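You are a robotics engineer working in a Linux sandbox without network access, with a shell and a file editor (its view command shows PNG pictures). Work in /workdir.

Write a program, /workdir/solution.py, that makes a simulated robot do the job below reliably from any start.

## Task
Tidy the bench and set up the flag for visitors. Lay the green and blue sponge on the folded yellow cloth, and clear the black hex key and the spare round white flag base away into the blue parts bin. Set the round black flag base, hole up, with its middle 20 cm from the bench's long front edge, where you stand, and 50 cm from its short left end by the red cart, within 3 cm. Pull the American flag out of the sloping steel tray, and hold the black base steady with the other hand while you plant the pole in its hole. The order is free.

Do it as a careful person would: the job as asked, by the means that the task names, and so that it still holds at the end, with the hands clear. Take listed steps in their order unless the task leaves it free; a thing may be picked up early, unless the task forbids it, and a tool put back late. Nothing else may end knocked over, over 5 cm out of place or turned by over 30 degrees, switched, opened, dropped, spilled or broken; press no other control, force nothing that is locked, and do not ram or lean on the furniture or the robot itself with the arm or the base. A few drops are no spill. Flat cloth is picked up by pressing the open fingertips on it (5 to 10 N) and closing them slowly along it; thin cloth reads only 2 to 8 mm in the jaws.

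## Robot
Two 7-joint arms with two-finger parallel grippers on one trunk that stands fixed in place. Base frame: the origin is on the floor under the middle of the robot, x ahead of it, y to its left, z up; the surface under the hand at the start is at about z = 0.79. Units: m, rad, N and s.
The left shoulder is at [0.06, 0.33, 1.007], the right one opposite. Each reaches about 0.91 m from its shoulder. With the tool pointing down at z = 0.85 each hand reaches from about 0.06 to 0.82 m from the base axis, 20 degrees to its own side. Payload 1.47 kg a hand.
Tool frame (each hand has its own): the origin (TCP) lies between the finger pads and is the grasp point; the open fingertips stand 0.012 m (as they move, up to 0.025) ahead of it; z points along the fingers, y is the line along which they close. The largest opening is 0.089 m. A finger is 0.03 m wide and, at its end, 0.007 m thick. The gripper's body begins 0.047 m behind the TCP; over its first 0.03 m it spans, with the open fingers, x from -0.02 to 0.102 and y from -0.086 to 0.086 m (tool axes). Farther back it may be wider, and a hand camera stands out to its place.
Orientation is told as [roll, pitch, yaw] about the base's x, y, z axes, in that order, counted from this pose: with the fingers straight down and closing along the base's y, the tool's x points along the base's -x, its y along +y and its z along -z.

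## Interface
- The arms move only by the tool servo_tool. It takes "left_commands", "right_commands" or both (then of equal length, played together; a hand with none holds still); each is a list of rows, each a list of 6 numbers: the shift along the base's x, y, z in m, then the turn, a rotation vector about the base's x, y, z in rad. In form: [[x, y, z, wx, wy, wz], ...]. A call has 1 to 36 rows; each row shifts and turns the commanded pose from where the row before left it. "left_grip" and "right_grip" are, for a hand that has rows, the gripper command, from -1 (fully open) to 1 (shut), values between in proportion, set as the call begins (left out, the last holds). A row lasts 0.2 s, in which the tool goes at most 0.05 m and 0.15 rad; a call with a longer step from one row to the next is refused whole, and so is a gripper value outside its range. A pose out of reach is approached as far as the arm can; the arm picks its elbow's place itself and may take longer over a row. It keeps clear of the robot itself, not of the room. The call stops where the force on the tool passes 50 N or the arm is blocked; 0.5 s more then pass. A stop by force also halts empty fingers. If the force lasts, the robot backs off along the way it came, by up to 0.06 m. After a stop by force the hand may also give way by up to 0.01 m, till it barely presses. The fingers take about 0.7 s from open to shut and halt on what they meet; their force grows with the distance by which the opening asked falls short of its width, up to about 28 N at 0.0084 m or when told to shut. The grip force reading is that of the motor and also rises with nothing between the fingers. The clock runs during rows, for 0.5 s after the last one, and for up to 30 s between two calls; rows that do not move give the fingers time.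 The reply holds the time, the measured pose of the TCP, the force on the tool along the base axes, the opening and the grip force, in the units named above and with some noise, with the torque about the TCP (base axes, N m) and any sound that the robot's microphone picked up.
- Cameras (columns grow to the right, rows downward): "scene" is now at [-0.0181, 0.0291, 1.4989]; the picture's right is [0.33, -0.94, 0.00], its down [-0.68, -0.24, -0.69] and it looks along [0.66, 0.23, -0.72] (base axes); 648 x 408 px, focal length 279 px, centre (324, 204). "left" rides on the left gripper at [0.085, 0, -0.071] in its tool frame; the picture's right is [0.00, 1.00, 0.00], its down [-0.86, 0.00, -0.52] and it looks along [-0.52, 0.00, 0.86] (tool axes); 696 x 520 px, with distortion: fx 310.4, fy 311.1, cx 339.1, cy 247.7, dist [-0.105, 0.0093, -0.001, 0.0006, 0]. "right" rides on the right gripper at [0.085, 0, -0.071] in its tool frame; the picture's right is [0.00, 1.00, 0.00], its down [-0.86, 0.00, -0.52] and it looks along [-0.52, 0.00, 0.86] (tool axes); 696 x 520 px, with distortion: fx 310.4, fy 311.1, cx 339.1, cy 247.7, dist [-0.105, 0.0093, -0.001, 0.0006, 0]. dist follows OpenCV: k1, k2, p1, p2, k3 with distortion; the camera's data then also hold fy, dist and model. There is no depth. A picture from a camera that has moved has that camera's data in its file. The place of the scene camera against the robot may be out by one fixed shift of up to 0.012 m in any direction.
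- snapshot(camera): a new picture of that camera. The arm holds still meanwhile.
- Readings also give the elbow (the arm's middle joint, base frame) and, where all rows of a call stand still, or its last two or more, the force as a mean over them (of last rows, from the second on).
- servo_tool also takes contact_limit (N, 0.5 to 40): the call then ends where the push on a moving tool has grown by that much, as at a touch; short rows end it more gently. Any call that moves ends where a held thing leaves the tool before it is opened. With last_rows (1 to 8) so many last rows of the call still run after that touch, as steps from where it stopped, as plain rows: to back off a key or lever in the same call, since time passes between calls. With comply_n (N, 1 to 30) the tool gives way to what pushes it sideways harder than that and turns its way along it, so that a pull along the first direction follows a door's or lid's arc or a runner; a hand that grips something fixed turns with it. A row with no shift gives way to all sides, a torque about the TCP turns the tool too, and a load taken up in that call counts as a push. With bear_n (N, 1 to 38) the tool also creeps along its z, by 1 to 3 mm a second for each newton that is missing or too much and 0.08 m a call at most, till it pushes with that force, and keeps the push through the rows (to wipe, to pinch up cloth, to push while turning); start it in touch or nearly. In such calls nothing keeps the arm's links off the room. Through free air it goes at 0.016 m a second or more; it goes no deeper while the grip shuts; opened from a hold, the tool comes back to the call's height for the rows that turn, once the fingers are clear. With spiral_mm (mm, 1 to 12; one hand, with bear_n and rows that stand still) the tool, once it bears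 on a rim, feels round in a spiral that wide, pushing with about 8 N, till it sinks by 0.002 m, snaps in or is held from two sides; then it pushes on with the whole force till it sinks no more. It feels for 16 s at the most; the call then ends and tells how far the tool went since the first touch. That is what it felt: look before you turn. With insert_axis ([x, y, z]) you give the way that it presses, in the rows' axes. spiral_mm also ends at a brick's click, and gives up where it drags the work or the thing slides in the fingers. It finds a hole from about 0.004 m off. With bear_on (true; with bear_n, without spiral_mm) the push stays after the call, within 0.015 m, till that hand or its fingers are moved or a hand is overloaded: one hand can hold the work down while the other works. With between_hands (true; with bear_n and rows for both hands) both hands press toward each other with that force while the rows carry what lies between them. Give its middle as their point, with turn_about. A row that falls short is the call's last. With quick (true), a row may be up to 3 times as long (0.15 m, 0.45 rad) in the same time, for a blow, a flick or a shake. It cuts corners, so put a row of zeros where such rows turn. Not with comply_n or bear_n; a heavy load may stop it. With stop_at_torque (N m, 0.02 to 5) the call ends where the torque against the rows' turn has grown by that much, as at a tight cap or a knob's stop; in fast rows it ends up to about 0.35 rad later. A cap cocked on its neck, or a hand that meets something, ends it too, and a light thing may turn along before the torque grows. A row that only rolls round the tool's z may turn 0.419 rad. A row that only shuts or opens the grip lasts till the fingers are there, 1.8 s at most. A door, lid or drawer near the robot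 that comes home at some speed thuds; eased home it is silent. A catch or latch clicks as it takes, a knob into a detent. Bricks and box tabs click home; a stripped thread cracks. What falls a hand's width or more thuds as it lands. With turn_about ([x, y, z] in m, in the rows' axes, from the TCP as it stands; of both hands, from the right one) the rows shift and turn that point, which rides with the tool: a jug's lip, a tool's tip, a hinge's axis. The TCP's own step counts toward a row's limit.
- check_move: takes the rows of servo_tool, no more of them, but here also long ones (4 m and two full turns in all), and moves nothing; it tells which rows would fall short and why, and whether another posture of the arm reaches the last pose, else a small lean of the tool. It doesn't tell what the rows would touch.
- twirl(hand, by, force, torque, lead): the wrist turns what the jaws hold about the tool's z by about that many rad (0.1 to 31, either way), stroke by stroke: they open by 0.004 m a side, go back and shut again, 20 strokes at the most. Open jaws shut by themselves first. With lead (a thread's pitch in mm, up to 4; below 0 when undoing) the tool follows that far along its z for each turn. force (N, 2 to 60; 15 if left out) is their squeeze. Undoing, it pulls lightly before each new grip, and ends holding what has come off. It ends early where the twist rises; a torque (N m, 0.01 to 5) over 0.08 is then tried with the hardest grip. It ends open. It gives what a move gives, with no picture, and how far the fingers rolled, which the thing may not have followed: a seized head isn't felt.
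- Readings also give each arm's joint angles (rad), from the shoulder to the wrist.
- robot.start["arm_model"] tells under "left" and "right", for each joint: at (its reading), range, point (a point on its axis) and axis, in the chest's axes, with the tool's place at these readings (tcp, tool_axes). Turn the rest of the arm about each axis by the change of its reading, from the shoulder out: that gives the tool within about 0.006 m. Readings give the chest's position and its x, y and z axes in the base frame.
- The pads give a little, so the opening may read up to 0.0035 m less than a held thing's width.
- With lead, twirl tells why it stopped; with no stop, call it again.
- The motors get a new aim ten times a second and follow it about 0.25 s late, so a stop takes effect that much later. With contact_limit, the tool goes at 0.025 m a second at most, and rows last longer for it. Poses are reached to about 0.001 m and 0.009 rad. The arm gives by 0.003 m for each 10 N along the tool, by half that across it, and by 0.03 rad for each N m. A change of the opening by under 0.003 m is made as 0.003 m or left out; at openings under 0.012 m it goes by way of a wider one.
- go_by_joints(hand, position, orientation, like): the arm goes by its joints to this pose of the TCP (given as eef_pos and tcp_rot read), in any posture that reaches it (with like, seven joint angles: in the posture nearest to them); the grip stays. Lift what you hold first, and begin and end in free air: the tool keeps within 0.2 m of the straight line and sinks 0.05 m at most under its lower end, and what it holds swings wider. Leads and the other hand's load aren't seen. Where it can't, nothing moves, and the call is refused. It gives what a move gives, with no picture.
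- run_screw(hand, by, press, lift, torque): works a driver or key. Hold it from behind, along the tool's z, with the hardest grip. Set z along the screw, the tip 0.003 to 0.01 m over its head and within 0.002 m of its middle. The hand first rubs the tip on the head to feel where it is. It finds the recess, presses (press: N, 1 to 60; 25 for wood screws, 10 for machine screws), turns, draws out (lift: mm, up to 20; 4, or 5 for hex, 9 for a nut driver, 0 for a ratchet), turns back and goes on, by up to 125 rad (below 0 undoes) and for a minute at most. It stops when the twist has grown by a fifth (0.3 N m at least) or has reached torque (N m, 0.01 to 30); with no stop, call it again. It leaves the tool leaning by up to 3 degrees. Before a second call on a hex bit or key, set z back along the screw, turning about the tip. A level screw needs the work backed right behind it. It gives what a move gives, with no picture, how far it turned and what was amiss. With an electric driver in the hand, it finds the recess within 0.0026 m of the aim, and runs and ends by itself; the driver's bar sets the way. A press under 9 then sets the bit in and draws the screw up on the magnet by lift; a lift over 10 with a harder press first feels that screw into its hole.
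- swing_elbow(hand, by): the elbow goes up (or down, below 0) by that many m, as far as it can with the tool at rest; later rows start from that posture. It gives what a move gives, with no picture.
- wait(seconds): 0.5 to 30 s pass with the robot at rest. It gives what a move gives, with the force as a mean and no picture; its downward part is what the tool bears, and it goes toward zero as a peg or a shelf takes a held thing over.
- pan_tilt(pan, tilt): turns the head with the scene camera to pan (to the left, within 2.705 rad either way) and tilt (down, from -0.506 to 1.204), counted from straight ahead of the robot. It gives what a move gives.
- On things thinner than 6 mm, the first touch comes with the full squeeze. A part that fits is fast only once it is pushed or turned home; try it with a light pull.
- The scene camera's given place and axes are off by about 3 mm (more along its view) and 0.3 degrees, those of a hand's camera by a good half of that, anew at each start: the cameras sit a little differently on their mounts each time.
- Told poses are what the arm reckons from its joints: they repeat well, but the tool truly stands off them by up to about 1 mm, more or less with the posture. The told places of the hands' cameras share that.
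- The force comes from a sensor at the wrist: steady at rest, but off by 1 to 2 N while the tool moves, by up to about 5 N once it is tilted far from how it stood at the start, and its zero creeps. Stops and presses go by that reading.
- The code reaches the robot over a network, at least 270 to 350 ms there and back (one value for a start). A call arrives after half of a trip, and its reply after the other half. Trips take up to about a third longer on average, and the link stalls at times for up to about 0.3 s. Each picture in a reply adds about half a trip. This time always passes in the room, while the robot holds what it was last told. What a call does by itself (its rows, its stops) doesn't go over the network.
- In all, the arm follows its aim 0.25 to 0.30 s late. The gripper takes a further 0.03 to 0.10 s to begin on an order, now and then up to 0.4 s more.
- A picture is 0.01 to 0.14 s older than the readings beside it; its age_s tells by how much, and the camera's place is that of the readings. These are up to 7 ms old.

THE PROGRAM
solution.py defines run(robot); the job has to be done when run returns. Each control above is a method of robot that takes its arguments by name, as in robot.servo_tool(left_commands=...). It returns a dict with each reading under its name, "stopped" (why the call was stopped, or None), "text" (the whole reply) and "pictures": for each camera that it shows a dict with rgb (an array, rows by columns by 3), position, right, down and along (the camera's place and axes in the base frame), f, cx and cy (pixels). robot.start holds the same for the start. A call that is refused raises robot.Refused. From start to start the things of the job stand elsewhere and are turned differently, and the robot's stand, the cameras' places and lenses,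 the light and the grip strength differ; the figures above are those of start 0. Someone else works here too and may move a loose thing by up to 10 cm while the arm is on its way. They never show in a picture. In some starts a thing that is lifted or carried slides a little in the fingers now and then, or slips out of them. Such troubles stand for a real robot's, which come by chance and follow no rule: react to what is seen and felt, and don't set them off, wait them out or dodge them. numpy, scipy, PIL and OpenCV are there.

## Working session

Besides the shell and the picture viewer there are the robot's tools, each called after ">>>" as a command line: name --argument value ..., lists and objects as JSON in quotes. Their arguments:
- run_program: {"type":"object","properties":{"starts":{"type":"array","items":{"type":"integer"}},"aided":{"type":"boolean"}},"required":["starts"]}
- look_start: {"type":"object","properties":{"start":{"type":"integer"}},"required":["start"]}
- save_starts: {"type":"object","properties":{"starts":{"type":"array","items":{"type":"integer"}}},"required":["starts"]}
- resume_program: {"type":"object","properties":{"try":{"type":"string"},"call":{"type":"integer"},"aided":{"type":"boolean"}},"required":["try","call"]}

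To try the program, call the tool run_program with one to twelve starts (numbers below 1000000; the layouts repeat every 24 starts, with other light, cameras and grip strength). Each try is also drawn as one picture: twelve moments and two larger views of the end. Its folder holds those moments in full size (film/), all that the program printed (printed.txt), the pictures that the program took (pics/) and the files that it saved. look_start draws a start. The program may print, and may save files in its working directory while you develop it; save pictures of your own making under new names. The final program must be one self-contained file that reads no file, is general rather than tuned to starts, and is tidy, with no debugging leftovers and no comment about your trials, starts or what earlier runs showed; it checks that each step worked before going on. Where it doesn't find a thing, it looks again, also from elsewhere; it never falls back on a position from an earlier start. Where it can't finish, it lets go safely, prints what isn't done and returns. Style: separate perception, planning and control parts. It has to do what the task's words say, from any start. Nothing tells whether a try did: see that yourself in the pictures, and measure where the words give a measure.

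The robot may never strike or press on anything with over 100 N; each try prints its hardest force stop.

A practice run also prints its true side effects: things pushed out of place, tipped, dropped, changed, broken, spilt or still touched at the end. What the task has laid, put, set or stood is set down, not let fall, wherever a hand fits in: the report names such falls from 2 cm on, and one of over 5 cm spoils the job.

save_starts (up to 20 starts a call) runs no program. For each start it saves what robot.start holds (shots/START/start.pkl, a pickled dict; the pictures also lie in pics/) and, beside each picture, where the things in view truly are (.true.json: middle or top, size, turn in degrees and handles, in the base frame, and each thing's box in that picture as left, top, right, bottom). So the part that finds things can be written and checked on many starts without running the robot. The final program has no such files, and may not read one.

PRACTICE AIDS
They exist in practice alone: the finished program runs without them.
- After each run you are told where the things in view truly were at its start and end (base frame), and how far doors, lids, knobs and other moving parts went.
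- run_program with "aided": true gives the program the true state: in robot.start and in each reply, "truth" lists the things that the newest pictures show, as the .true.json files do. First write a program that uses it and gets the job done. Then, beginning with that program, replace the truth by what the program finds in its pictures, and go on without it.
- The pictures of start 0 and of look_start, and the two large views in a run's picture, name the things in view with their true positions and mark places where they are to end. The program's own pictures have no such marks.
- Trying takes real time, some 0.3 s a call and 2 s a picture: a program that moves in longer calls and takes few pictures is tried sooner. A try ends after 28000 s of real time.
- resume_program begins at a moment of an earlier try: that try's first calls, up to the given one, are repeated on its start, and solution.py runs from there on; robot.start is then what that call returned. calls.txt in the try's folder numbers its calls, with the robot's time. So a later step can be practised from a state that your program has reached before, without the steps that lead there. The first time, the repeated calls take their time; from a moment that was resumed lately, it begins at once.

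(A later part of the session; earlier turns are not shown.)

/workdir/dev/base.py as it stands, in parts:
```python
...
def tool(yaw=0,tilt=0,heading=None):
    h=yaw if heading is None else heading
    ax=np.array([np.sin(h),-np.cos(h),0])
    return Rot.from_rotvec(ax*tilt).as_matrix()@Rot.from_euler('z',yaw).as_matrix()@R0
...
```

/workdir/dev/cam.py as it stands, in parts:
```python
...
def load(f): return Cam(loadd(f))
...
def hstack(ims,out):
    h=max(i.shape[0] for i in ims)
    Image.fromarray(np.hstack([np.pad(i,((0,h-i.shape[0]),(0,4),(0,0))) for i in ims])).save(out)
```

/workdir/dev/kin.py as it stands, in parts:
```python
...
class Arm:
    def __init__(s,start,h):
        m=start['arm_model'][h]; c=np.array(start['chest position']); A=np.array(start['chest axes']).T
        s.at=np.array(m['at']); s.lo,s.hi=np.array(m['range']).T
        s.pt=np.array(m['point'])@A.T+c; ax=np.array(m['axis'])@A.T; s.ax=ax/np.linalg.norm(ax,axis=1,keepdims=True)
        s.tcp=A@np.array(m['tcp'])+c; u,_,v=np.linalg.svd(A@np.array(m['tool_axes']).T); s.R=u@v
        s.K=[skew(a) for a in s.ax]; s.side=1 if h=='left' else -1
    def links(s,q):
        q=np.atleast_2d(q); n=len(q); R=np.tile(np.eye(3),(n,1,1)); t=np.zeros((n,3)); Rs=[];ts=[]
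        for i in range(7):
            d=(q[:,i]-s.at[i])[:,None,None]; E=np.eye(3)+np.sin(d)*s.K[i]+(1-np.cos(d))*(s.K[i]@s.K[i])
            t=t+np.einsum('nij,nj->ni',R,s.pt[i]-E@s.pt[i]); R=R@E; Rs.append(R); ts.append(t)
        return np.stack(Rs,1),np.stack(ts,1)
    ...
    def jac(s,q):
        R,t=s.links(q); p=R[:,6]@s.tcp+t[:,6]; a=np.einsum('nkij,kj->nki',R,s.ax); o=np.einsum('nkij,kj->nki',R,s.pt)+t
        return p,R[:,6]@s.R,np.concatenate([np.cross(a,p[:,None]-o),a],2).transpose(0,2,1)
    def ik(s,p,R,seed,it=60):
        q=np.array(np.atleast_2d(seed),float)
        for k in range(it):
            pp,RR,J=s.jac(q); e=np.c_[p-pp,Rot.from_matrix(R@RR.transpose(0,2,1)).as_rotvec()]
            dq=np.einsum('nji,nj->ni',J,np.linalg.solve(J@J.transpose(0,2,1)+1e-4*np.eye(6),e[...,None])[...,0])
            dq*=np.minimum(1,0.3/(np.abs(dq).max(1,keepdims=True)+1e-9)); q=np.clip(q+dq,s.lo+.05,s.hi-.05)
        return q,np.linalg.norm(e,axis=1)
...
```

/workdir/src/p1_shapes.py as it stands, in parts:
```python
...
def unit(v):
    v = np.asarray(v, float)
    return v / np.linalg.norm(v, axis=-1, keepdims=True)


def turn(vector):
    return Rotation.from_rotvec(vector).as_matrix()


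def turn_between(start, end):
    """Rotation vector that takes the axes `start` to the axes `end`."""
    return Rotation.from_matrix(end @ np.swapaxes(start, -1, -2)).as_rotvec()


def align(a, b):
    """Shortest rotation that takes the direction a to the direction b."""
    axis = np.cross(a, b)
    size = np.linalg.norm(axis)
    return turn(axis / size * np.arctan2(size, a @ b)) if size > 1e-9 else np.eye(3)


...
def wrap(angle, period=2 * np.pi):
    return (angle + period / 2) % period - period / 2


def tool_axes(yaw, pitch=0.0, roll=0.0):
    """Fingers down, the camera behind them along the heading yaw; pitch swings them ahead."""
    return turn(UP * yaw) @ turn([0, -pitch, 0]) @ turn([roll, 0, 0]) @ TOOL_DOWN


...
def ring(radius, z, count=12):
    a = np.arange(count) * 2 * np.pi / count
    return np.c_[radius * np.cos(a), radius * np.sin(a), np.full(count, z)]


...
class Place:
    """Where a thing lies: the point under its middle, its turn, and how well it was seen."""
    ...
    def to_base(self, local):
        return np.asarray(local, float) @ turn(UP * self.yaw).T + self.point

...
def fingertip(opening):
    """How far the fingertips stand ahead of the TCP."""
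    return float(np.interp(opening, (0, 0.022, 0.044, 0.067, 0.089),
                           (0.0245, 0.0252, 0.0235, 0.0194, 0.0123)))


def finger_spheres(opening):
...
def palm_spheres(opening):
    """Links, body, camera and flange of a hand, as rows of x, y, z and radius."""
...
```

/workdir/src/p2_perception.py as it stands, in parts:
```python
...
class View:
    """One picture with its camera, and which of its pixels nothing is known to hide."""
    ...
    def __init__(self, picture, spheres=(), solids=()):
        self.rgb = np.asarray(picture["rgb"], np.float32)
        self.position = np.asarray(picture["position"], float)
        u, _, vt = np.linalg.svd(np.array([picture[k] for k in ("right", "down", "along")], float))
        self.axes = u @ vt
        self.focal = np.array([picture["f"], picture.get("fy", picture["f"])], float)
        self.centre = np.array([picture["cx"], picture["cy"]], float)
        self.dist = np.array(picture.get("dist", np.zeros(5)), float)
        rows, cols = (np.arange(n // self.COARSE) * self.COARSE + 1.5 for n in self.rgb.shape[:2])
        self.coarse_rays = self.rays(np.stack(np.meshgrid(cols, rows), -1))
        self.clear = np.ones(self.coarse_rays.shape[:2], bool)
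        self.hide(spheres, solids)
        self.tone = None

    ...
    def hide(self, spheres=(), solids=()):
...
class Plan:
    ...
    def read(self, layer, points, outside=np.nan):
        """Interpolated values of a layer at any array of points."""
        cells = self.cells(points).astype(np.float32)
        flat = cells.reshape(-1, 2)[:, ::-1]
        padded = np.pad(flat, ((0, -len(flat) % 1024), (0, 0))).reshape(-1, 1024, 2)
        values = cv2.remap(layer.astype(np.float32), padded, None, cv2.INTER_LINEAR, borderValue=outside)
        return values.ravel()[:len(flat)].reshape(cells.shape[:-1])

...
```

```bash
cd /workdir/src && sed -i 's/self.centre = np.array(\[picture\["cx"\], picture\["cy"\]\], float)/self.centre = np.array([picture["cx"], picture["cy"]], float) - 0.5/' p2_perception.py && cat > p3_planning.py <<'EOF'
# ======================================================================================
# Planning
# ======================================================================================

class Arm:
    """Kinematics of one arm, for many postures at once."""

    def __init__(self, start, side):
        model = start["arm_model"][side]
        chest, axes = np.array(start["chest position"]), np.array(start["chest axes"])
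        self.side = side
        self.rest = np.array(model["at"])
        self.low, self.high = np.array(model["range"]).T
        self.points = np.array(model["point"]) @ axes + chest
        self.axes = unit(np.array(model["axis"]) @ axes)
        self.cross = np.cross(np.eye(3), self.axes[:, None, :])
        self.tcp = np.array(model["tcp"]) @ axes + chest
        self.tool = Rotation.from_matrix((np.array(model["tool_axes"]) @ axes).T).as_matrix()
        self.shoulder, upper, elbow, wrist = self.points[1:5]
        forearm = self.axes[4] * np.sign(self.axes[4] @ (elbow - wrist))
        flange = self.tcp + self.tool[:, 2] * ((wrist - self.tcp) @ self.tool[:, 2])
        hull = [(1, (self.shoulder + upper) / 2, 0.115), (2, upper, 0.08), (2, elbow, 0.115)]
        hull += [(3, wrist + forearm * d, r) for d, r in
                 ((0.30, 0.10), (0.24, 0.07), (0.18, 0.06), (0.12, 0.065), (0.06, 0.08))]
        hull += [(4, wrist, 0.088), (5, (wrist + flange) / 2 + self.tool[:, 2] * 0.02, 0.062),
                 (5, flange, 0.055), (5, flange + self.tool[:, 2] * 0.04, 0.047)]
        self.hull_links, self.hull_points, self.hull_radii = (np.array(part) for part in zip(*hull))

    def links(self, q):
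        rotation, shift = np.tile(np.eye(3), (len(q), 1, 1)), np.zeros((len(q), 3))
        rotations, shifts = [], []
        for i, k in enumerate(self.cross):
            angle = (q[:, i] - self.rest[i])[:, None, None]
            joint = np.eye(3) + np.sin(angle) * k + (1 - np.cos(angle)) * (k @ k)
            shift = shift + np.einsum("nij,nj->ni", rotation, self.points[i] - joint @ self.points[i])
            rotation = rotation @ joint
            rotations.append(rotation)
            shifts.append(shift)
        return np.stack(rotations, 1), np.stack(shifts, 1)

    def pose(self, q):
        rotations, shifts = self.links(np.atleast_2d(q))
        return rotations[:, 6] @ self.tcp + shifts[:, 6], rotations[:, 6] @ self.tool

    def jacobian(self, q):
        rotations, shifts = self.links(q)
        point = rotations[:, 6] @ self.tcp + shifts[:, 6]
        axes = np.einsum("nkij,kj->nki", rotations, self.axes)
        pivots = np.einsum("nkij,kj->nki", rotations, self.points) + shifts
        columns = np.concatenate([np.cross(axes, point[:, None] - pivots), axes], 2)
        return point, rotations[:, 6] @ self.tool, columns.transpose(0, 2, 1)

    def spheres(self, q):
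        rotations, shifts = self.links(np.atleast_2d(q))
        centres = np.einsum("nkij,kj->nki", rotations[:, self.hull_links], self.hull_points)
        centres += shifts[:, self.hull_links]
        return np.concatenate([centres, np.broadcast_to(self.hull_radii[:, None], (*centres.shape[:2], 1))], 2)

    def solve(self, points, axes, seeds, steps=12, free_roll=False):
        """Postures near the seeds that reach the poses, and which of them do."""
        q = np.array(seeds, float)
        for _ in range(steps):
            point, rotation, jacobian = self.jacobian(q)
            error = np.c_[points - point, turn_between(rotation, axes)]
            damped = jacobian @ jacobian.transpose(0, 2, 1) + 2e-4 * np.eye(6)
            change = np.einsum("nji,nj->ni", jacobian, np.linalg.solve(damped, error[..., None])[..., 0])
            q += change * np.minimum(1, 0.35 / (np.abs(change).max(1, keepdims=True) + 1e-9))
            q[:, :6] = np.clip(q[:, :6], self.low[:6], self.high[:6])
        if free_roll:
            q[:, 6] = wrap(q[:, 6])
        inside = np.minimum(q - self.low, self.high - q).min(1) > 0.06
        return q, inside & (np.linalg.norm(error, axis=1) < 0.001)

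    def seeds(self, points, axes, swivel):
        """Elbow-up postures that point toward the poses, the elbow swung aside by swivel."""
        to = points - self.shoulder
        q = np.tile([0.0, 0.2, -swivel, 1.5, 0.0, 1.1, 0.0], (len(points), 1))
        q[:, 0] = np.arctan2(to[:, 1], to[:, 0]) * self.axes[0, 2] + 0.7 * swivel
        _, rotation, jacobian = self.jacobian(q)
        tilt = np.array([align(a, b) for a, b in zip(rotation[:, :, 2], axes[:, :, 2])])
        roll = np.einsum("ni,ni->n", turn_between(tilt @ rotation, axes),
                         np.einsum("nij,nj->ni", tilt, jacobian[:, 3:, 6]))
        q[:, 6] = roll
        return q

    def strain(self, q):
        """Cost of postures near a joint's end, near a singularity or with the elbow swung far."""
        room = np.minimum(q - self.low, self.high - q)
        agility = np.linalg.svd(self.jacobian(q)[2], compute_uv=False)[:, -1]
        return (4 * np.maximum(0.35 - room, 0).sum(1) + 30 * np.maximum(0.07 - agility, 0)
                + 0.15 * np.abs(q[:, 2]) + 0.04 * np.abs(q[:, 4]) + 0.02 * np.abs(q[:, 6]))


class Room:
    """Obstacles: convex solids, as their half spaces, and spheres."""

    def __init__(self, solids, spheres):
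        most = max(len(planes) for planes in solids)
        self.planes = np.array([np.resize(planes, (most, 4)) for planes in solids], np.float32)
        self.spheres = np.reshape(spheres, (-1, 4)).astype(np.float32)

    def gaps(self, spheres):
        """For each set of spheres, the least gap to any obstacle."""
        gaps = []
        for chunk in np.array_split(spheres.astype(np.float32), 1 + len(spheres) // 100):
            centres = chunk[..., :3].reshape(-1, 3)
            heights = centres @ self.planes[..., :3].reshape(-1, 3).T + self.planes[..., 3].ravel()
            nearest = heights.reshape(len(centres), len(self.planes), -1).max(2).min(1)
            if len(self.spheres):
                squares = ((centres ** 2).sum(1)[:, None] + (self.spheres[:, :3] ** 2).sum(1)
                           - 2 * centres @ self.spheres[:, :3].T)
                nearest = np.minimum(nearest, (np.sqrt(np.abs(squares)) - self.spheres[:, 3]).min(1))
            gaps.append((nearest.reshape(chunk.shape[:2]) - chunk[..., 3]).min(1))
        return np.concatenate(gaps)

    def blocks(self, eyes, target):
        """Which lines of sight to the target an obstacle cuts."""
        along = np.linspace(0.1, 0.9, 25)[None, :, None]
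        line = eyes[:, None] + along * (target - eyes[:, None])
        return self.gaps(np.concatenate([line, np.full((*line.shape[:2], 1), 0.004)], 2)) < 0


@dataclass
class Hand:
    """How a hand is set: its opening, and the spheres of what it holds in the tool's frame."""
    opening: float
    load: np.ndarray = field(default_factory=lambda: np.zeros((0, 4)))

    def spheres(self, points, axes):
        """The palm's spheres, the fingers' and the load's, at many poses."""
        def placed(local):
            centres = np.einsum("nij,kj->nki", axes, local[:, :3]) + points[:, None]
            return np.concatenate([centres, np.broadcast_to(local[:, 3:], (*centres.shape[:2], 1))], 2)
        return placed(palm_spheres(self.opening)), placed(np.vstack([finger_spheres(self.opening), self.load]))

    def gaps(self, room, points, axes, working=False):
        """Least gap at each pose. At work, the fingers and the load may be down on the bench."""
        palm, ends = self.spheres(points, axes)
        everything = np.concatenate([palm, ends], 1)
        low = palm if working else everything
        return np.minimum(room.gaps(everything), (low[..., 2] - low[..., 3]).min(1) - BENCH_Z)


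@dataclass
class Stance:
    """A working pose of a hand, the way back from it, and the posture at the end of that way."""
    point: np.ndarray
    axes: np.ndarray
    back: np.ndarray
    cost: float = 0.0
    target: object = None
    working_joints: np.ndarray = None
    joints: np.ndarray = None


def crowding(gaps, wanted):
    return 3 * (np.maximum(wanted - gaps, 0) / wanted) ** 2


def settle(arm, hand, room, options, keep=90):
    """The options that the arm can take without touching anything, the best first."""
    if not options:
        return []
    points, axes, backs, costs = (np.array([getattr(o, k) for o in options]) for k in ("point", "axes", "back", "cost"))
    gaps = np.min([hand.gaps(room, points + t * backs, axes, True) for t in (0, 0.15, 0.3, 0.5, 0.75)], 0)
    gaps = np.minimum(gaps, hand.gaps(room, points + backs, axes) - 0.005)
    wrists = points - 0.247 * axes[:, :, 2]
    stretch = np.linalg.norm(wrists - arm.shoulder, axis=1)
    costs = costs + crowding(gaps, 0.02)
    usable = np.flatnonzero((gaps > 0.001) & (stretch < 0.722))
    usable = usable[np.argsort((costs + 25 * np.maximum(stretch - 0.68, 0))[usable])]
    stances = []
    for first in range(0, min(len(usable), 4 * keep), keep):
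        batch = usable[first:first + keep]
        swivels = (0.0, 0.7, -0.7, 1.4)
        index = np.tile(batch, len(swivels))
        seeds = np.vstack([arm.seeds(points[batch], axes[batch], swivel) for swivel in swivels])
        working, good = arm.solve(points[index], axes[index], seeds, 25, free_roll=True)
        index, working = index[good], working[good]
        if not len(index):
            continue
        middle, good = arm.solve(points[index] + backs[index] / 2, axes[index], working, 8)
        above, also = arm.solve(points[index] + backs[index], axes[index], middle, 8)
        link_gaps = np.min([room.gaps(arm.spheres(q)[:, 1:]) for q in (working, middle, above)], 0)
        total = costs[index] + np.maximum(arm.strain(working), arm.strain(above)) + crowding(link_gaps, 0.03)
        for k in np.flatnonzero(good & also & (link_gaps > 0)):
            stances.append(replace(options[index[k]], cost=total[k], working_joints=working[k], joints=above[k]))
        if stances and min(s.cost for s in stances) < costs[batch].max() + 0.5:
            break
    return sorted(stances, key=lambda stance: stance.cost)


def posture_gaps(arm, hand, room, q):
    links = arm.spheres(q)[:, 1:]
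    link_gaps = np.minimum(room.gaps(links), (links[..., 2] - links[..., 3]).min(1) - BENCH_Z)
    return np.minimum(link_gaps + 0.01, hand.gaps(room, *arm.pose(q)))


def find_path(arm, hand, room, start, goal):
    """Postures from start to goal between which the joints may run straight; None if there are none."""
    ends = posture_gaps(arm, hand, room, np.array([start, goal]))

    def free(a, b, gap_a, gap_b, margin):
        count = 3 + int(np.abs(b - a).max() / 0.025)
        q = np.linspace(a, b, count)
        points = arm.pose(q)[0]
        run = np.r_[0, np.cumsum(np.linalg.norm(np.diff(points, axis=0), axis=1))]
        wanted = np.minimum(margin, np.minimum(gap_a - 0.003 + 0.1 * run, gap_b - 0.003 + 0.1 * run[::-1]))
        return bool(np.all(posture_gaps(arm, hand, room, q) >= wanted))

    def waypoints(scatter):
        blends = np.linspace(start, goal, 5)
        if scatter:
            blends = np.repeat(blends, 3, 0) + np.random.default_rng(0).normal(0, scatter, (15, 7))
        points, axes = arm.pose(blends)
        inward = unit((arm.shoulder - points) * (1, 1, 0))
        shifts = list(itertools.product((0.0, 0.07, 0.16, 0.3), (0.0, 0.1, 0.22)))
        targets = np.vstack([points + UP * rise + inward * pull for rise, pull in shifts])
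        q, good = arm.solve(targets, np.tile(axes, (len(shifts), 1, 1)), np.tile(blends, (len(shifts), 1)), 20)
        return q[good]

    def search(nodes, margin):
        gaps = np.r_[ends, posture_gaps(arm, hand, room, nodes)] if len(nodes) else ends
        nodes = np.vstack([start, goal, nodes])
        usable = [i for i in range(1, len(nodes)) if i == 1 or gaps[i] > margin]
        weights = np.array([1, 1, 0.5, 0.8, 0.3, 0.4, 0.2])
        spans = np.linalg.norm((nodes[:, None] - nodes[None]) * weights, axis=2) + 0.3
        queue = [(spans[0, i] + spans[i, 1] * (i != 1), spans[0, i], i, (0,)) for i in usable]
        heapq.heapify(queue)
        reached = {0}
        for _ in range(600):
            while queue and queue[0][2] in reached:
                heapq.heappop(queue)
            if not queue:
                break
            _, length, i, trail = heapq.heappop(queue)
            if not free(nodes[trail[-1]], nodes[i], gaps[trail[-1]], gaps[i], margin):
                continue
            if i == 1:
                return [nodes[k] for k in trail + (1,)]
            reached.add(i)
            for k in usable:
                if k not in reached:
                    cost = length + spans[i, k]
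                    heapq.heappush(queue, (cost + spans[k, 1] * (k != 1), cost, k, trail + (i,)))
        return None

    if free(start, goal, *ends, 0.035):
        return [start, goal]
    for scatter, margin in ((0, 0.035), (0, 0.02), (0.35, 0.015)):
        path = search(waypoints(scatter), margin)
        if path:
            return path
    return None


def split_path(arm, path):
    """The same path in hops along which the tool keeps near a straight line."""
    hops = []
    for a, b in zip(path, path[1:]):
        points = arm.pose(np.linspace(a, b, 15))[0]
        stray = np.linalg.norm(points - np.linspace(points[0], points[-1], 15), axis=1).max()
        if stray > 0.12 or points[:, 2].min() < points[[0, -1], 2].min() - 0.03:
            hops += split_path(arm, [a, (a + b) / 2, b])
        else:
            hops.append(b)
    return hops


def pinch(spot, floor, yaw, pitch, roll, width, opening):
    """The pose that shuts the fingertips on `spot`, their lowest corner at the height `floor`."""
    axes = tool_axes(yaw, pitch, roll)
    corners = np.vstack([box((-0.015, 0.015), (-w / 2 - 0.006, w / 2 + 0.006), (fingertip(w),))
                         for w in (width, opening)])
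    anchor = axes @ (0.007 * np.clip(pitch / 0.3, -1, 1), 0, fingertip(width) - 0.005)
    return np.r_[spot[:2] - anchor[:2], floor - (corners @ axes.T)[:, 2].min()], axes


def ways_back(axes, rise):
    """Straight up, or at some cost slanting away as the hand leans."""
    lean = -axes[:, 2] * (1, 1, 0)
    return [(UP * rise, 0.0)] + ([((UP + 1.3 * lean) * rise, 0.1)] if np.linalg.norm(lean) > 0.15 else [])


def pinch_options(spots, floor, yaws, pitches, rolls, width, opening, stiffness=1.0):
    """Stances for each spot (with its cost) and each way of holding the hand."""
    options = []
    for (spot, cost), yaw, pitch, roll in itertools.product(spots, yaws, np.radians(pitches), np.radians(rolls)):
        point, axes = pinch(spot, floor, yaw, pitch, roll, width, opening)
        cost += stiffness * (1.2 * abs(pitch) + 0.5 * max(-pitch, 0) + 3 * abs(roll))
        options += [Stance(point, axes, back, cost + extra) for back, extra in ways_back(axes, 0.11)]
    return options


def grasp_options(name, place):
    """The opening to come with, and the stances in which a thing can be taken."""
    z = place.point[2]
    both_ways = (place.yaw, place.yaw + np.pi)
    if name == "sponge":
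        length, width, height = place.form
        opening = min(width + 0.024, FULL_OPENING)
        spots = [(place.to_base((s * length, 0, 0)), 2.5 * abs(s)) for s in (0, -0.17, 0.17)]
        return opening, pinch_options(spots, z + max(0.005, height - 0.03), both_ways,
                                      (0, 15, 30, 42, -15, -30), (0, -9, 9, -18, 18), width - 0.01, opening)
    if name == "key":
        spots = [(place.to_base((s, 0, 0)), 20 * abs(s - 0.008)) for s in (0.008, -0.006, 0.02, -0.02)]
        return 0.026, pinch_options(spots, z + 0.001, both_ways, (0, 10, 20, 30, 40, -10, -20, -30),
                                    (0, -4, 4), KEY_THICK, 0.026, 1.5)
    return 0.05, pinch_options([(place.point, 0.0)], z + 0.012, np.arange(24) * np.pi / 12,
                               (0, 12, 24, 36, -12, -24), (0,), 0.024, 0.05)


def load_spheres(name, place):
    """Spheres that fill a thing where it lies."""
    if name == "sponge":
        size = np.array(place.form)
        radius = size.min() / 2
        axes = [np.linspace(-s / 2 + radius, s / 2 - radius, int(round(s / radius)) - 1) for s in size]
        local = box(*axes) + UP * size[2] / 2
    elif name == "key":
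        radius = 0.004
        local = np.array([(a, 0, 0.003) for a in np.linspace(-1, 1, 8) * (KEY_LONG / 2 - 0.002)]
                         + [(KEY_LONG / 2, place.form * b, 0.003) for b in (0.016, KEY_SHORT - 0.003)])
    else:
        radius = 0.005
        local = ring(DISC_RADIUS - radius, 0.004, 12)
    return np.c_[place.to_base(local), np.full(len(local), radius)]


@dataclass
class Hold:
    """A thing in a hand: where it lay, and the pose in which it was taken."""
    name: str
    place: Place
    point: np.ndarray
    axes: np.ndarray

    def spheres(self):
        spheres = load_spheres(self.name, self.place)
        return np.c_[(spheres[:, :3] - self.point) @ self.axes, spheres[:, 3]]

    def setting_options(self, targets):
        """Stances that put the thing, as level as it lay, at each place (with its cost)."""
        options = []
        for target, cost in targets:
            spin = turn(UP * (target.yaw - self.place.yaw))
            point = target.point + spin @ (self.point - self.place.point)
            options.append(Stance(point, spin @ self.axes, UP * 0.12, cost, target))
        return options


def spots_near(point, reach, cost):
    """The point itself, and at a cost others round it; each with every turn."""
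    spots = [(point, 0.0)] + [(point + step, cost) for step in ring(reach, 0, 4)]
    return [(Place(spot, yaw), extra) for spot, extra in spots for yaw in np.arange(18) * np.pi / 9]


def spots_in_bin(name, place, bin_place):
    if name == "key":
        return [(Place(bin_place.to_base((0.004 + s, 0, 0.005)), bin_place.yaw + flip), 40 * abs(s))
                for s in (0, -0.006, 0.006) for flip in (0, np.pi)]
    return [(Place(bin_place.to_base((0.004 + s, 0, 0.012)), bin_place.yaw + yaw), 10 * abs(s))
            for s in (0, -0.015, 0.015) for yaw in np.arange(24) * np.pi / 12]


CAMERA_AT = np.array([0.085, 0.0, -0.071])


def viewing_options(target, distance, bearings, room):
    """Stances from which the hand's camera looks down on a point, just past the fingertips."""
    sight = unit((-0.36, 0, 0.93))
    options = []
    for yaw, pitch, reach in itertools.product(bearings, np.radians((-10, 10, 30, 50)), (1, 0.75)):
        axes = tool_axes(yaw, pitch)
        point = target - axes @ (CAMERA_AT + sight * distance * reach)
        options.append(Stance(point, axes, np.zeros(3), 0.8 * abs(pitch + 0.1) + 1 - reach))
    eyes = np.array([o.point + o.axes @ CAMERA_AT for o in options])
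    return [o for o, hidden in zip(options, room.blocks(eyes, target + UP * 0.04)) if not hidden]


EOF
cat > ../dev/test_plan.py <<'EOF'
import sys,json,pickle,time
exec(''.join(open(f'/workdir/src/{f}.py').read() for f in ('p1_shapes','p2_perception','p3_planning')))
from PIL import Image
log=pickle.load(open('/workdir/runs/003_start0/log.pkl','rb')); st=pickle.load(open('/workdir/shots/0/start.pkl','rb'))
A={h:Arm(st,h) for h in SIDES}
ims=[]
for i in (1,3,12,13,10,11):
    c,p,s=log[i]; v=View(p); im=p['rgb'].copy()
    for h in SIDES:
        q=np.array(s[h+'_joint angles']); sp=np.vstack([A[h].spheres(q)[0],*[x[0] for x in Hand(s[h+'_width']).spheres(*A[h].pose(q))]])
        if c==h: continue
        v.hide(sp)
    m=cv2.resize(v.clear.astype(np.uint8),im.shape[1::-1],interpolation=cv2.INTER_NEAREST)
    im[m==0]=im[m==0]*np.array([1,.65,.65]); ims.append(np.pad(im,((0,520-im.shape[0]),(0,696-im.shape[1]),(0,0))))
Image.fromarray(np.vstack([np.hstack(ims[:3]),np.hstack(ims[3:])])).save('/tmp/a.png')
print(A['left'].strain(np.array([[.33,.41,0,1.54,0,1.18,.3],[.3,.9,0,.7,0,1.4,0],[.3,1.05,0,.45,0,1.4,0],[0,-.5,0,2.4,0,1,0]])),A['left'].pose(np.array([[.3,.9,0,.7,0,1.4,0],[.3,1.05,0,.45,0,1.4,0]]))[0])
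print(np.linalg.svd(A['left'].jacobian(np.array([[.33,.41,0,1.54,0,1.18,.3],[.3,.9,0,.7,0,1.4,0],[.3,1.05,0,.45,0,1.4,0],[0,-.5,0,2.4,0,1,0],[0,0,0,2.4,0,0,0],[0,0,0,1.5,0,1.5,0]]))[2],compute_uv=False)[:,-1])
EOF
python3 ../dev/test_plan.py
```

```text
[0.006      0.96238382 1.90822423 0.        ] [[0.7447833  0.11790819 0.9817161 ]
 [0.77577945 0.10831728 0.98717491]]
[0.13506426 0.03792054 0.00639253 0.20300015 0.0420309  0.13143705]
```

View /tmp/a.png

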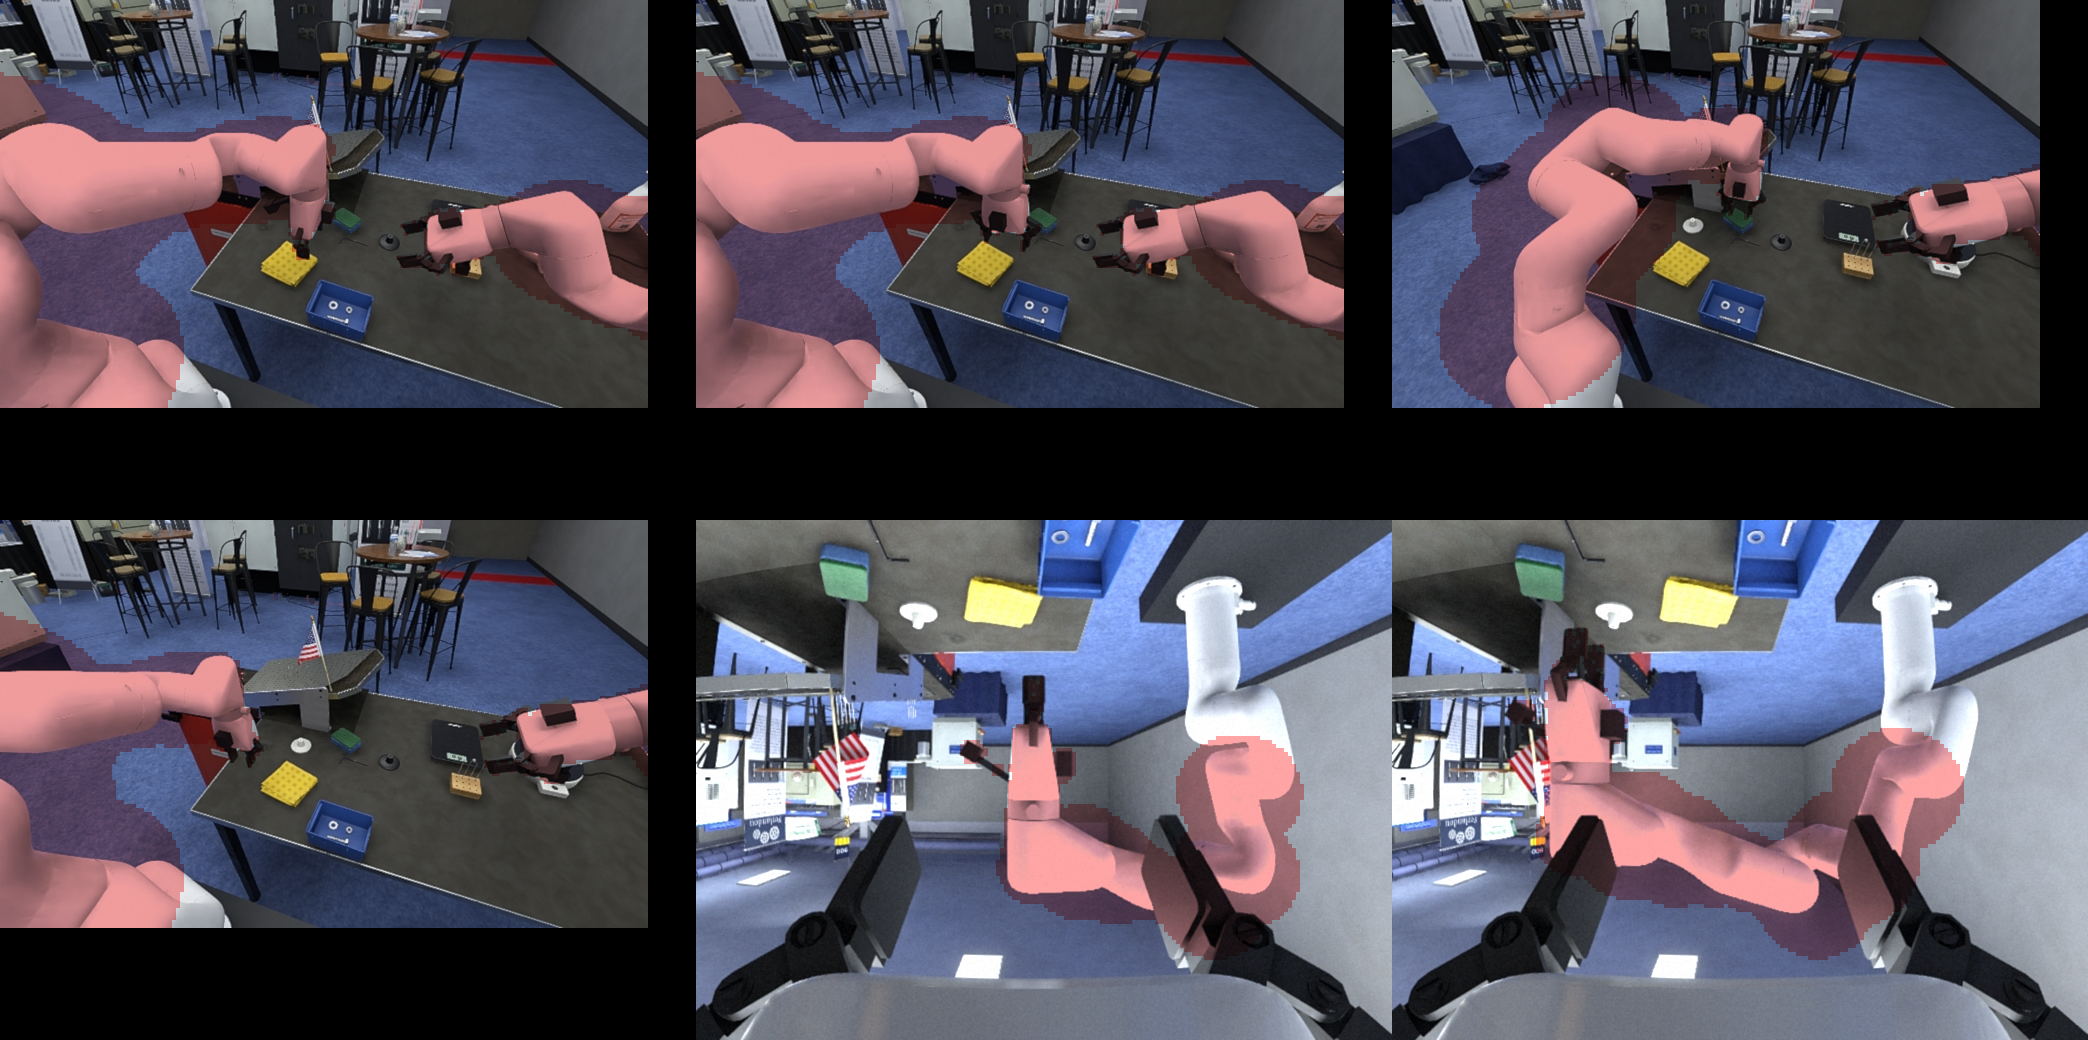

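```bash
cd /workdir; ls -la . src dev runs shots | head -100; wc -l src/*
```

```text
.:
total 40
drwxr-xr-x  8 agent agent 4096 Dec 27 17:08 .
drwxr-xr-x 22 root  root  4096 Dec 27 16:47 ..
drwxr-xr-x  2 agent agent 4096 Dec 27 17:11 dev
drwxr-xr-x  2 agent agent 4096 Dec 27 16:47 pics
drwxr-xr-x  4 agent agent 4096 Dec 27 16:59 runs
drwxr-xr-x 14 agent agent 4096 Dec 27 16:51 shots
-rw-r--r--  1 agent agent 6073 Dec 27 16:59 solution.py
drwxr-xr-x  2 agent agent 4096 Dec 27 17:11 src
drwxr-xr-x  3 agent agent 4096 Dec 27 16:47 start0

dev:
total 32
drwxr-xr-x 2 agent agent 4096 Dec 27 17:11 .
drwxr-xr-x 8 agent agent 4096 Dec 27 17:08 ..
-rw-r--r-- 1 agent agent 1753 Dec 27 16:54 base.py
-rw-r--r-- 1 agent agent 1998 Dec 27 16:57 cam.py
-rw-r--r-- 1 agent agent 2734 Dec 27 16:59 kin.py
-rw-r--r-- 1 agent agent  555 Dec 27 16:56 mont.py
-rw-r--r-- 1 agent agent 1299 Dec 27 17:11 test_plan.py
-rw-r--r-- 1 agent agent 2449 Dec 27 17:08 test_start.py

runs:
total 16
drwxr-xr-x 4 agent agent 4096 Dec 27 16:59 .
drwxr-xr-x 8 agent agent 4096 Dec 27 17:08 ..
drwxr-xr-x 4 agent agent 4096 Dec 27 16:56 002_start0
drwxr-xr-x 4 agent agent 4096 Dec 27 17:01 003_start0

shots:
total 56
drwxr-xr-x 14 agent agent 4096 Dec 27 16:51 .
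drwxr-xr-x  8 agent agent 4096 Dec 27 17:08 ..
drwxr-xr-x  3 agent agent 4096 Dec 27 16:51 0
drwxr-xr-x  3 agent agent 4096 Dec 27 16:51 1
drwxr-xr-x  3 agent agent 4096 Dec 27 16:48 10
drwxr-xr-x  3 agent agent 4096 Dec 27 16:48 11
drwxr-xr-x  3 agent agent 4096 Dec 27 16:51 2
drwxr-xr-x  3 agent agent 4096 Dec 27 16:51 3
drwxr-xr-x  3 agent agent 4096 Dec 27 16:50 4
drwxr-xr-x  3 agent agent 4096 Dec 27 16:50 5
drwxr-xr-x  3 agent agent 4096 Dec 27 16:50 6
drwxr-xr-x  3 agent agent 4096 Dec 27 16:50 7
drwxr-xr-x  3 agent agent 4096 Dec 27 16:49 8
drwxr-xr-x  3 agent agent 4096 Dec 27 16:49 9

src:
total 56
drwxr-xr-x 2 agent agent  4096 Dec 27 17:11 .
drwxr-xr-x 8 agent agent  4096 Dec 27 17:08 ..
-rw-r--r-- 1 agent agent  6660 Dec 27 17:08 p1_shapes.py
-rw-r--r-- 1 agent agent 17821 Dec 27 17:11 p2_perception.py
-rw-r--r-- 1 agent agent 18905 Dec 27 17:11 p3_planning.py
  173 src/p1_shapes.py
  377 src/p2_perception.py
  380 src/p3_planning.py
  930 total
```

```bash
cd /workdir; cat src/p1_shapes.py
```

```text
"""Tidy the bench and plant the flag with a two-armed robot.

The parts, in order: shapes (sizes of the things, the furniture and the hands), perception
(pictures to places), planning (places to arm postures and paths), control (guarded moves)
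and the job itself. Lengths are in m, angles in rad, forces in N, all in the base frame.
"""
import heapq
import itertools
from dataclasses import dataclass, field, replace

import cv2
import numpy as np
from scipy.spatial import ConvexHull
from scipy.spatial.transform import Rotation

# ======================================================================================
# Shapes
# ======================================================================================

BENCH_Z = 0.79
BENCH_DEPTH, BENCH_LENGTH = 0.76, 1.38
GOAL_ON_BENCH = (0.20, -0.50)

SPONGE = (0.089, 0.060, 0.032)
CLOTH = (0.136, 0.136, 0.018)
BIN = (0.150, 0.100, 0.065)
BLOCK = (0.055, 0.075, 0.027)
SCALE = (0.215, 0.165, 0.022)
PIN_HEIGHT = 0.105
KEY_LONG, KEY_SHORT, KEY_THICK = 0.0925, 0.0335, 0.005
DISC_RADIUS, DISC_THICK = 0.036, 0.005
BOSS_RADIUS, BOSS_HEIGHT = 0.009, 0.032
HOLE_DEPTH = 0.025
POLE_LENGTH, POLE_BARE, POLE_RADIUS = 0.278, 0.151, 0.0025
FULL_OPENING = 0.089

UP = np.array([0.0, 0.0, 1.0])
TOOL_DOWN = np.diag([-1.0, 1.0, -1.0])
SIDES = ("left", "right")


def unit(v):
    v = np.asarray(v, float)
    return v / np.linalg.norm(v, axis=-1, keepdims=True)


def turn(vector):
    return Rotation.from_rotvec(vector).as_matrix()


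def turn_between(start, end):
    """Rotation vector that takes the axes `start` to the axes `end`."""
    return Rotation.from_matrix(end @ np.swapaxes(start, -1, -2)).as_rotvec()


def align(a, b):
    """Shortest rotation that takes the direction a to the direction b."""
    axis = np.cross(a, b)
    size = np.linalg.norm(axis)
    return turn(axis / size * np.arctan2(size, a @ b)) if size > 1e-9 else np.eye(3)


def heading(angle):
    return np.array([np.cos(angle), np.sin(angle), 0.0])


def wrap(angle, period=2 * np.pi):
    return (angle + period / 2) % period - period / 2


def tool_axes(yaw, pitch=0.0, roll=0.0):
    """Fingers down, the camera behind them along the heading yaw; pitch swings them ahead."""
    return turn(UP * yaw) @ turn([0, -pitch, 0]) @ turn([roll, 0, 0]) @ TOOL_DOWN


def box(xs, ys, zs):
    return np.array(list(itertools.product(xs, ys, zs)), float)


def block(size):
    return box((-size[0] / 2, size[0] / 2), (-size[1] / 2, size[1] / 2), (0, size[2]))


def ring(radius, z, count=12):
    a = np.arange(count) * 2 * np.pi / count
    return np.c_[radius * np.cos(a), radius * np.sin(a), np.full(count, z)]


def half_spaces(points):
    return np.unique(ConvexHull(points).equations.round(5), axis=0)


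@dataclass
class Place:
    """Where a thing lies: the point under its middle, its turn, and how well it was seen."""
    point: np.ndarray
    yaw: float = 0.0
    quality: float = 1.0
    form: object = None

    def to_base(self, local):
        return np.asarray(local, float) @ turn(UP * self.yaw).T + self.point

    def to_local(self, points):
        return (np.asarray(points, float) - self.point) @ turn(UP * self.yaw)

    def distance(self, other):
        return float(np.linalg.norm((self.point - other.point)[:2]))


# Convex parts in each thing's own frame. The bin's low front wall is at its +x end.
BIN_WALLS = [box((-0.075, 0.075), (0.045, 0.050), (0, BIN[2])),
             box((-0.075, 0.075), (-0.050, -0.045), (0, BIN[2])),
             box((-0.075, -0.061), (-0.050, 0.050), (0, BIN[2])),
             box((0.069, 0.075), (-0.050, 0.050), (0, 0.035))]
BASE_PARTS = [np.vstack([ring(DISC_RADIUS, 0), ring(DISC_RADIUS, DISC_THICK + 0.002)]),
              np.vstack([ring(0.013, DISC_THICK, 8), ring(BOSS_RADIUS, BOSS_HEIGHT, 8)])]
PARTS = {"sponge": [block(SPONGE)], "cloth": [block(CLOTH)], "bin": BIN_WALLS,
         "white": BASE_PARTS, "black": BASE_PARTS, "scale": [block(SCALE)],
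         "block": [block(BLOCK), box((0.006, 0.028), (-0.036, 0.036), (0, PIN_HEIGHT))]}

# Fixed furniture in the bench's frame: the origin is its front left corner, x runs from
# the front edge to the back and y to the left, so the top lies at negative y.
TRAY = [np.vstack([box((0.440, 0.78), (-0.285,), (0, 0.205)),
                   box((0.440, 0.78), (0.135,), (0, 0.095))]),
        np.array([(x, y, z + dz) for dz in (0, 0.038) for x, y, z in (
            (0.441, -0.27, 0.143), (0.443, -0.317, 0.156), (0.487, -0.375, 0.171),
            (0.71, -0.44, 0.190), (0.78, -0.39, 0.176), (0.78, -0.27, 0.143))])]
SURROUNDS = [box((0.50, 0.78), (-0.2, 0.135), (0, 0.25)),
             box((0.35, 0.85), (0.0, 0.45), (0, 0.06)),
             box((0.35, 0.78), (-1.20, -0.88), (0, 0.13)),
             box((0.22, 0.78), (-1.45, -1.17), (0, 0.33))]
TRAY_FRONT = np.array([0.466, -0.281, 0.171])


def fingertip(opening):
    """How far the fingertips stand ahead of the TCP."""
    return float(np.interp(opening, (0, 0.022, 0.044, 0.067, 0.089),
                           (0.0245, 0.0252, 0.0235, 0.0194, 0.0123)))


def finger_spheres(opening):
    tip, half = fingertip(opening), opening / 2
    spheres = []
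    for s in (-1, 1):
        spheres += [(x, s * (half + 0.003), tip - 0.004, 0.004) for x in (-0.011, 0, 0.011)]
        spheres += [(x, s * (half + 0.006), tip - back, 0.007)
                    for x in (-0.008, 0.008) for back in (0.015, 0.030)]
    return np.array(spheres)


def palm_spheres(opening):
    """Links, body, camera and flange of a hand, as rows of x, y, z and radius."""
    tip = fingertip(opening)
    joint = np.array([opening / 2 + 0.009, tip - 0.044])
    knuckle = np.array([np.interp(opening, (0, 0.044, 0.089), (0.045, 0.064, 0.078)),
                        tip - np.interp(opening, (0, 0.044, 0.089), (0.064, 0.071, 0.077))])
    links = [joint + t * (knuckle - joint) for t in (0, 0.33, 0.67, 1)]
    spheres = [(0, s * y, z, 0.009) for s in (-1, 1) for y, z in links]
    spheres += [(x, y, -0.058, 0.012) for x in (-0.009, 0.019) for y in np.linspace(-0.04, 0.04, 5)]
    spheres += [(0.004, y, -0.078, 0.029) for y in (-0.026, 0, 0.026)]
    spheres += [(0.001, y, z, r) for y in (-0.014, 0.014) for z, r in ((-0.105, 0.035), (-0.135, 0.038))]
    spheres += [(0, 0, -0.175, 0.044), (0, 0.046, -0.162, 0.013), (0, -0.046, -0.162, 0.013),
                (-0.042, 0, -0.091, 0.018), (-0.042, 0, -0.108, 0.018),
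                (0.055, 0, -0.107, 0.009), (0.091, 0, -0.080, 0.019)]
    return np.array(spheres)


def carry(spheres, point, axes):
    """Spheres given in a tool's frame, in the base frame."""
    return np.c_[spheres[:, :3] @ axes.T + point, spheres[:, 3]]
```

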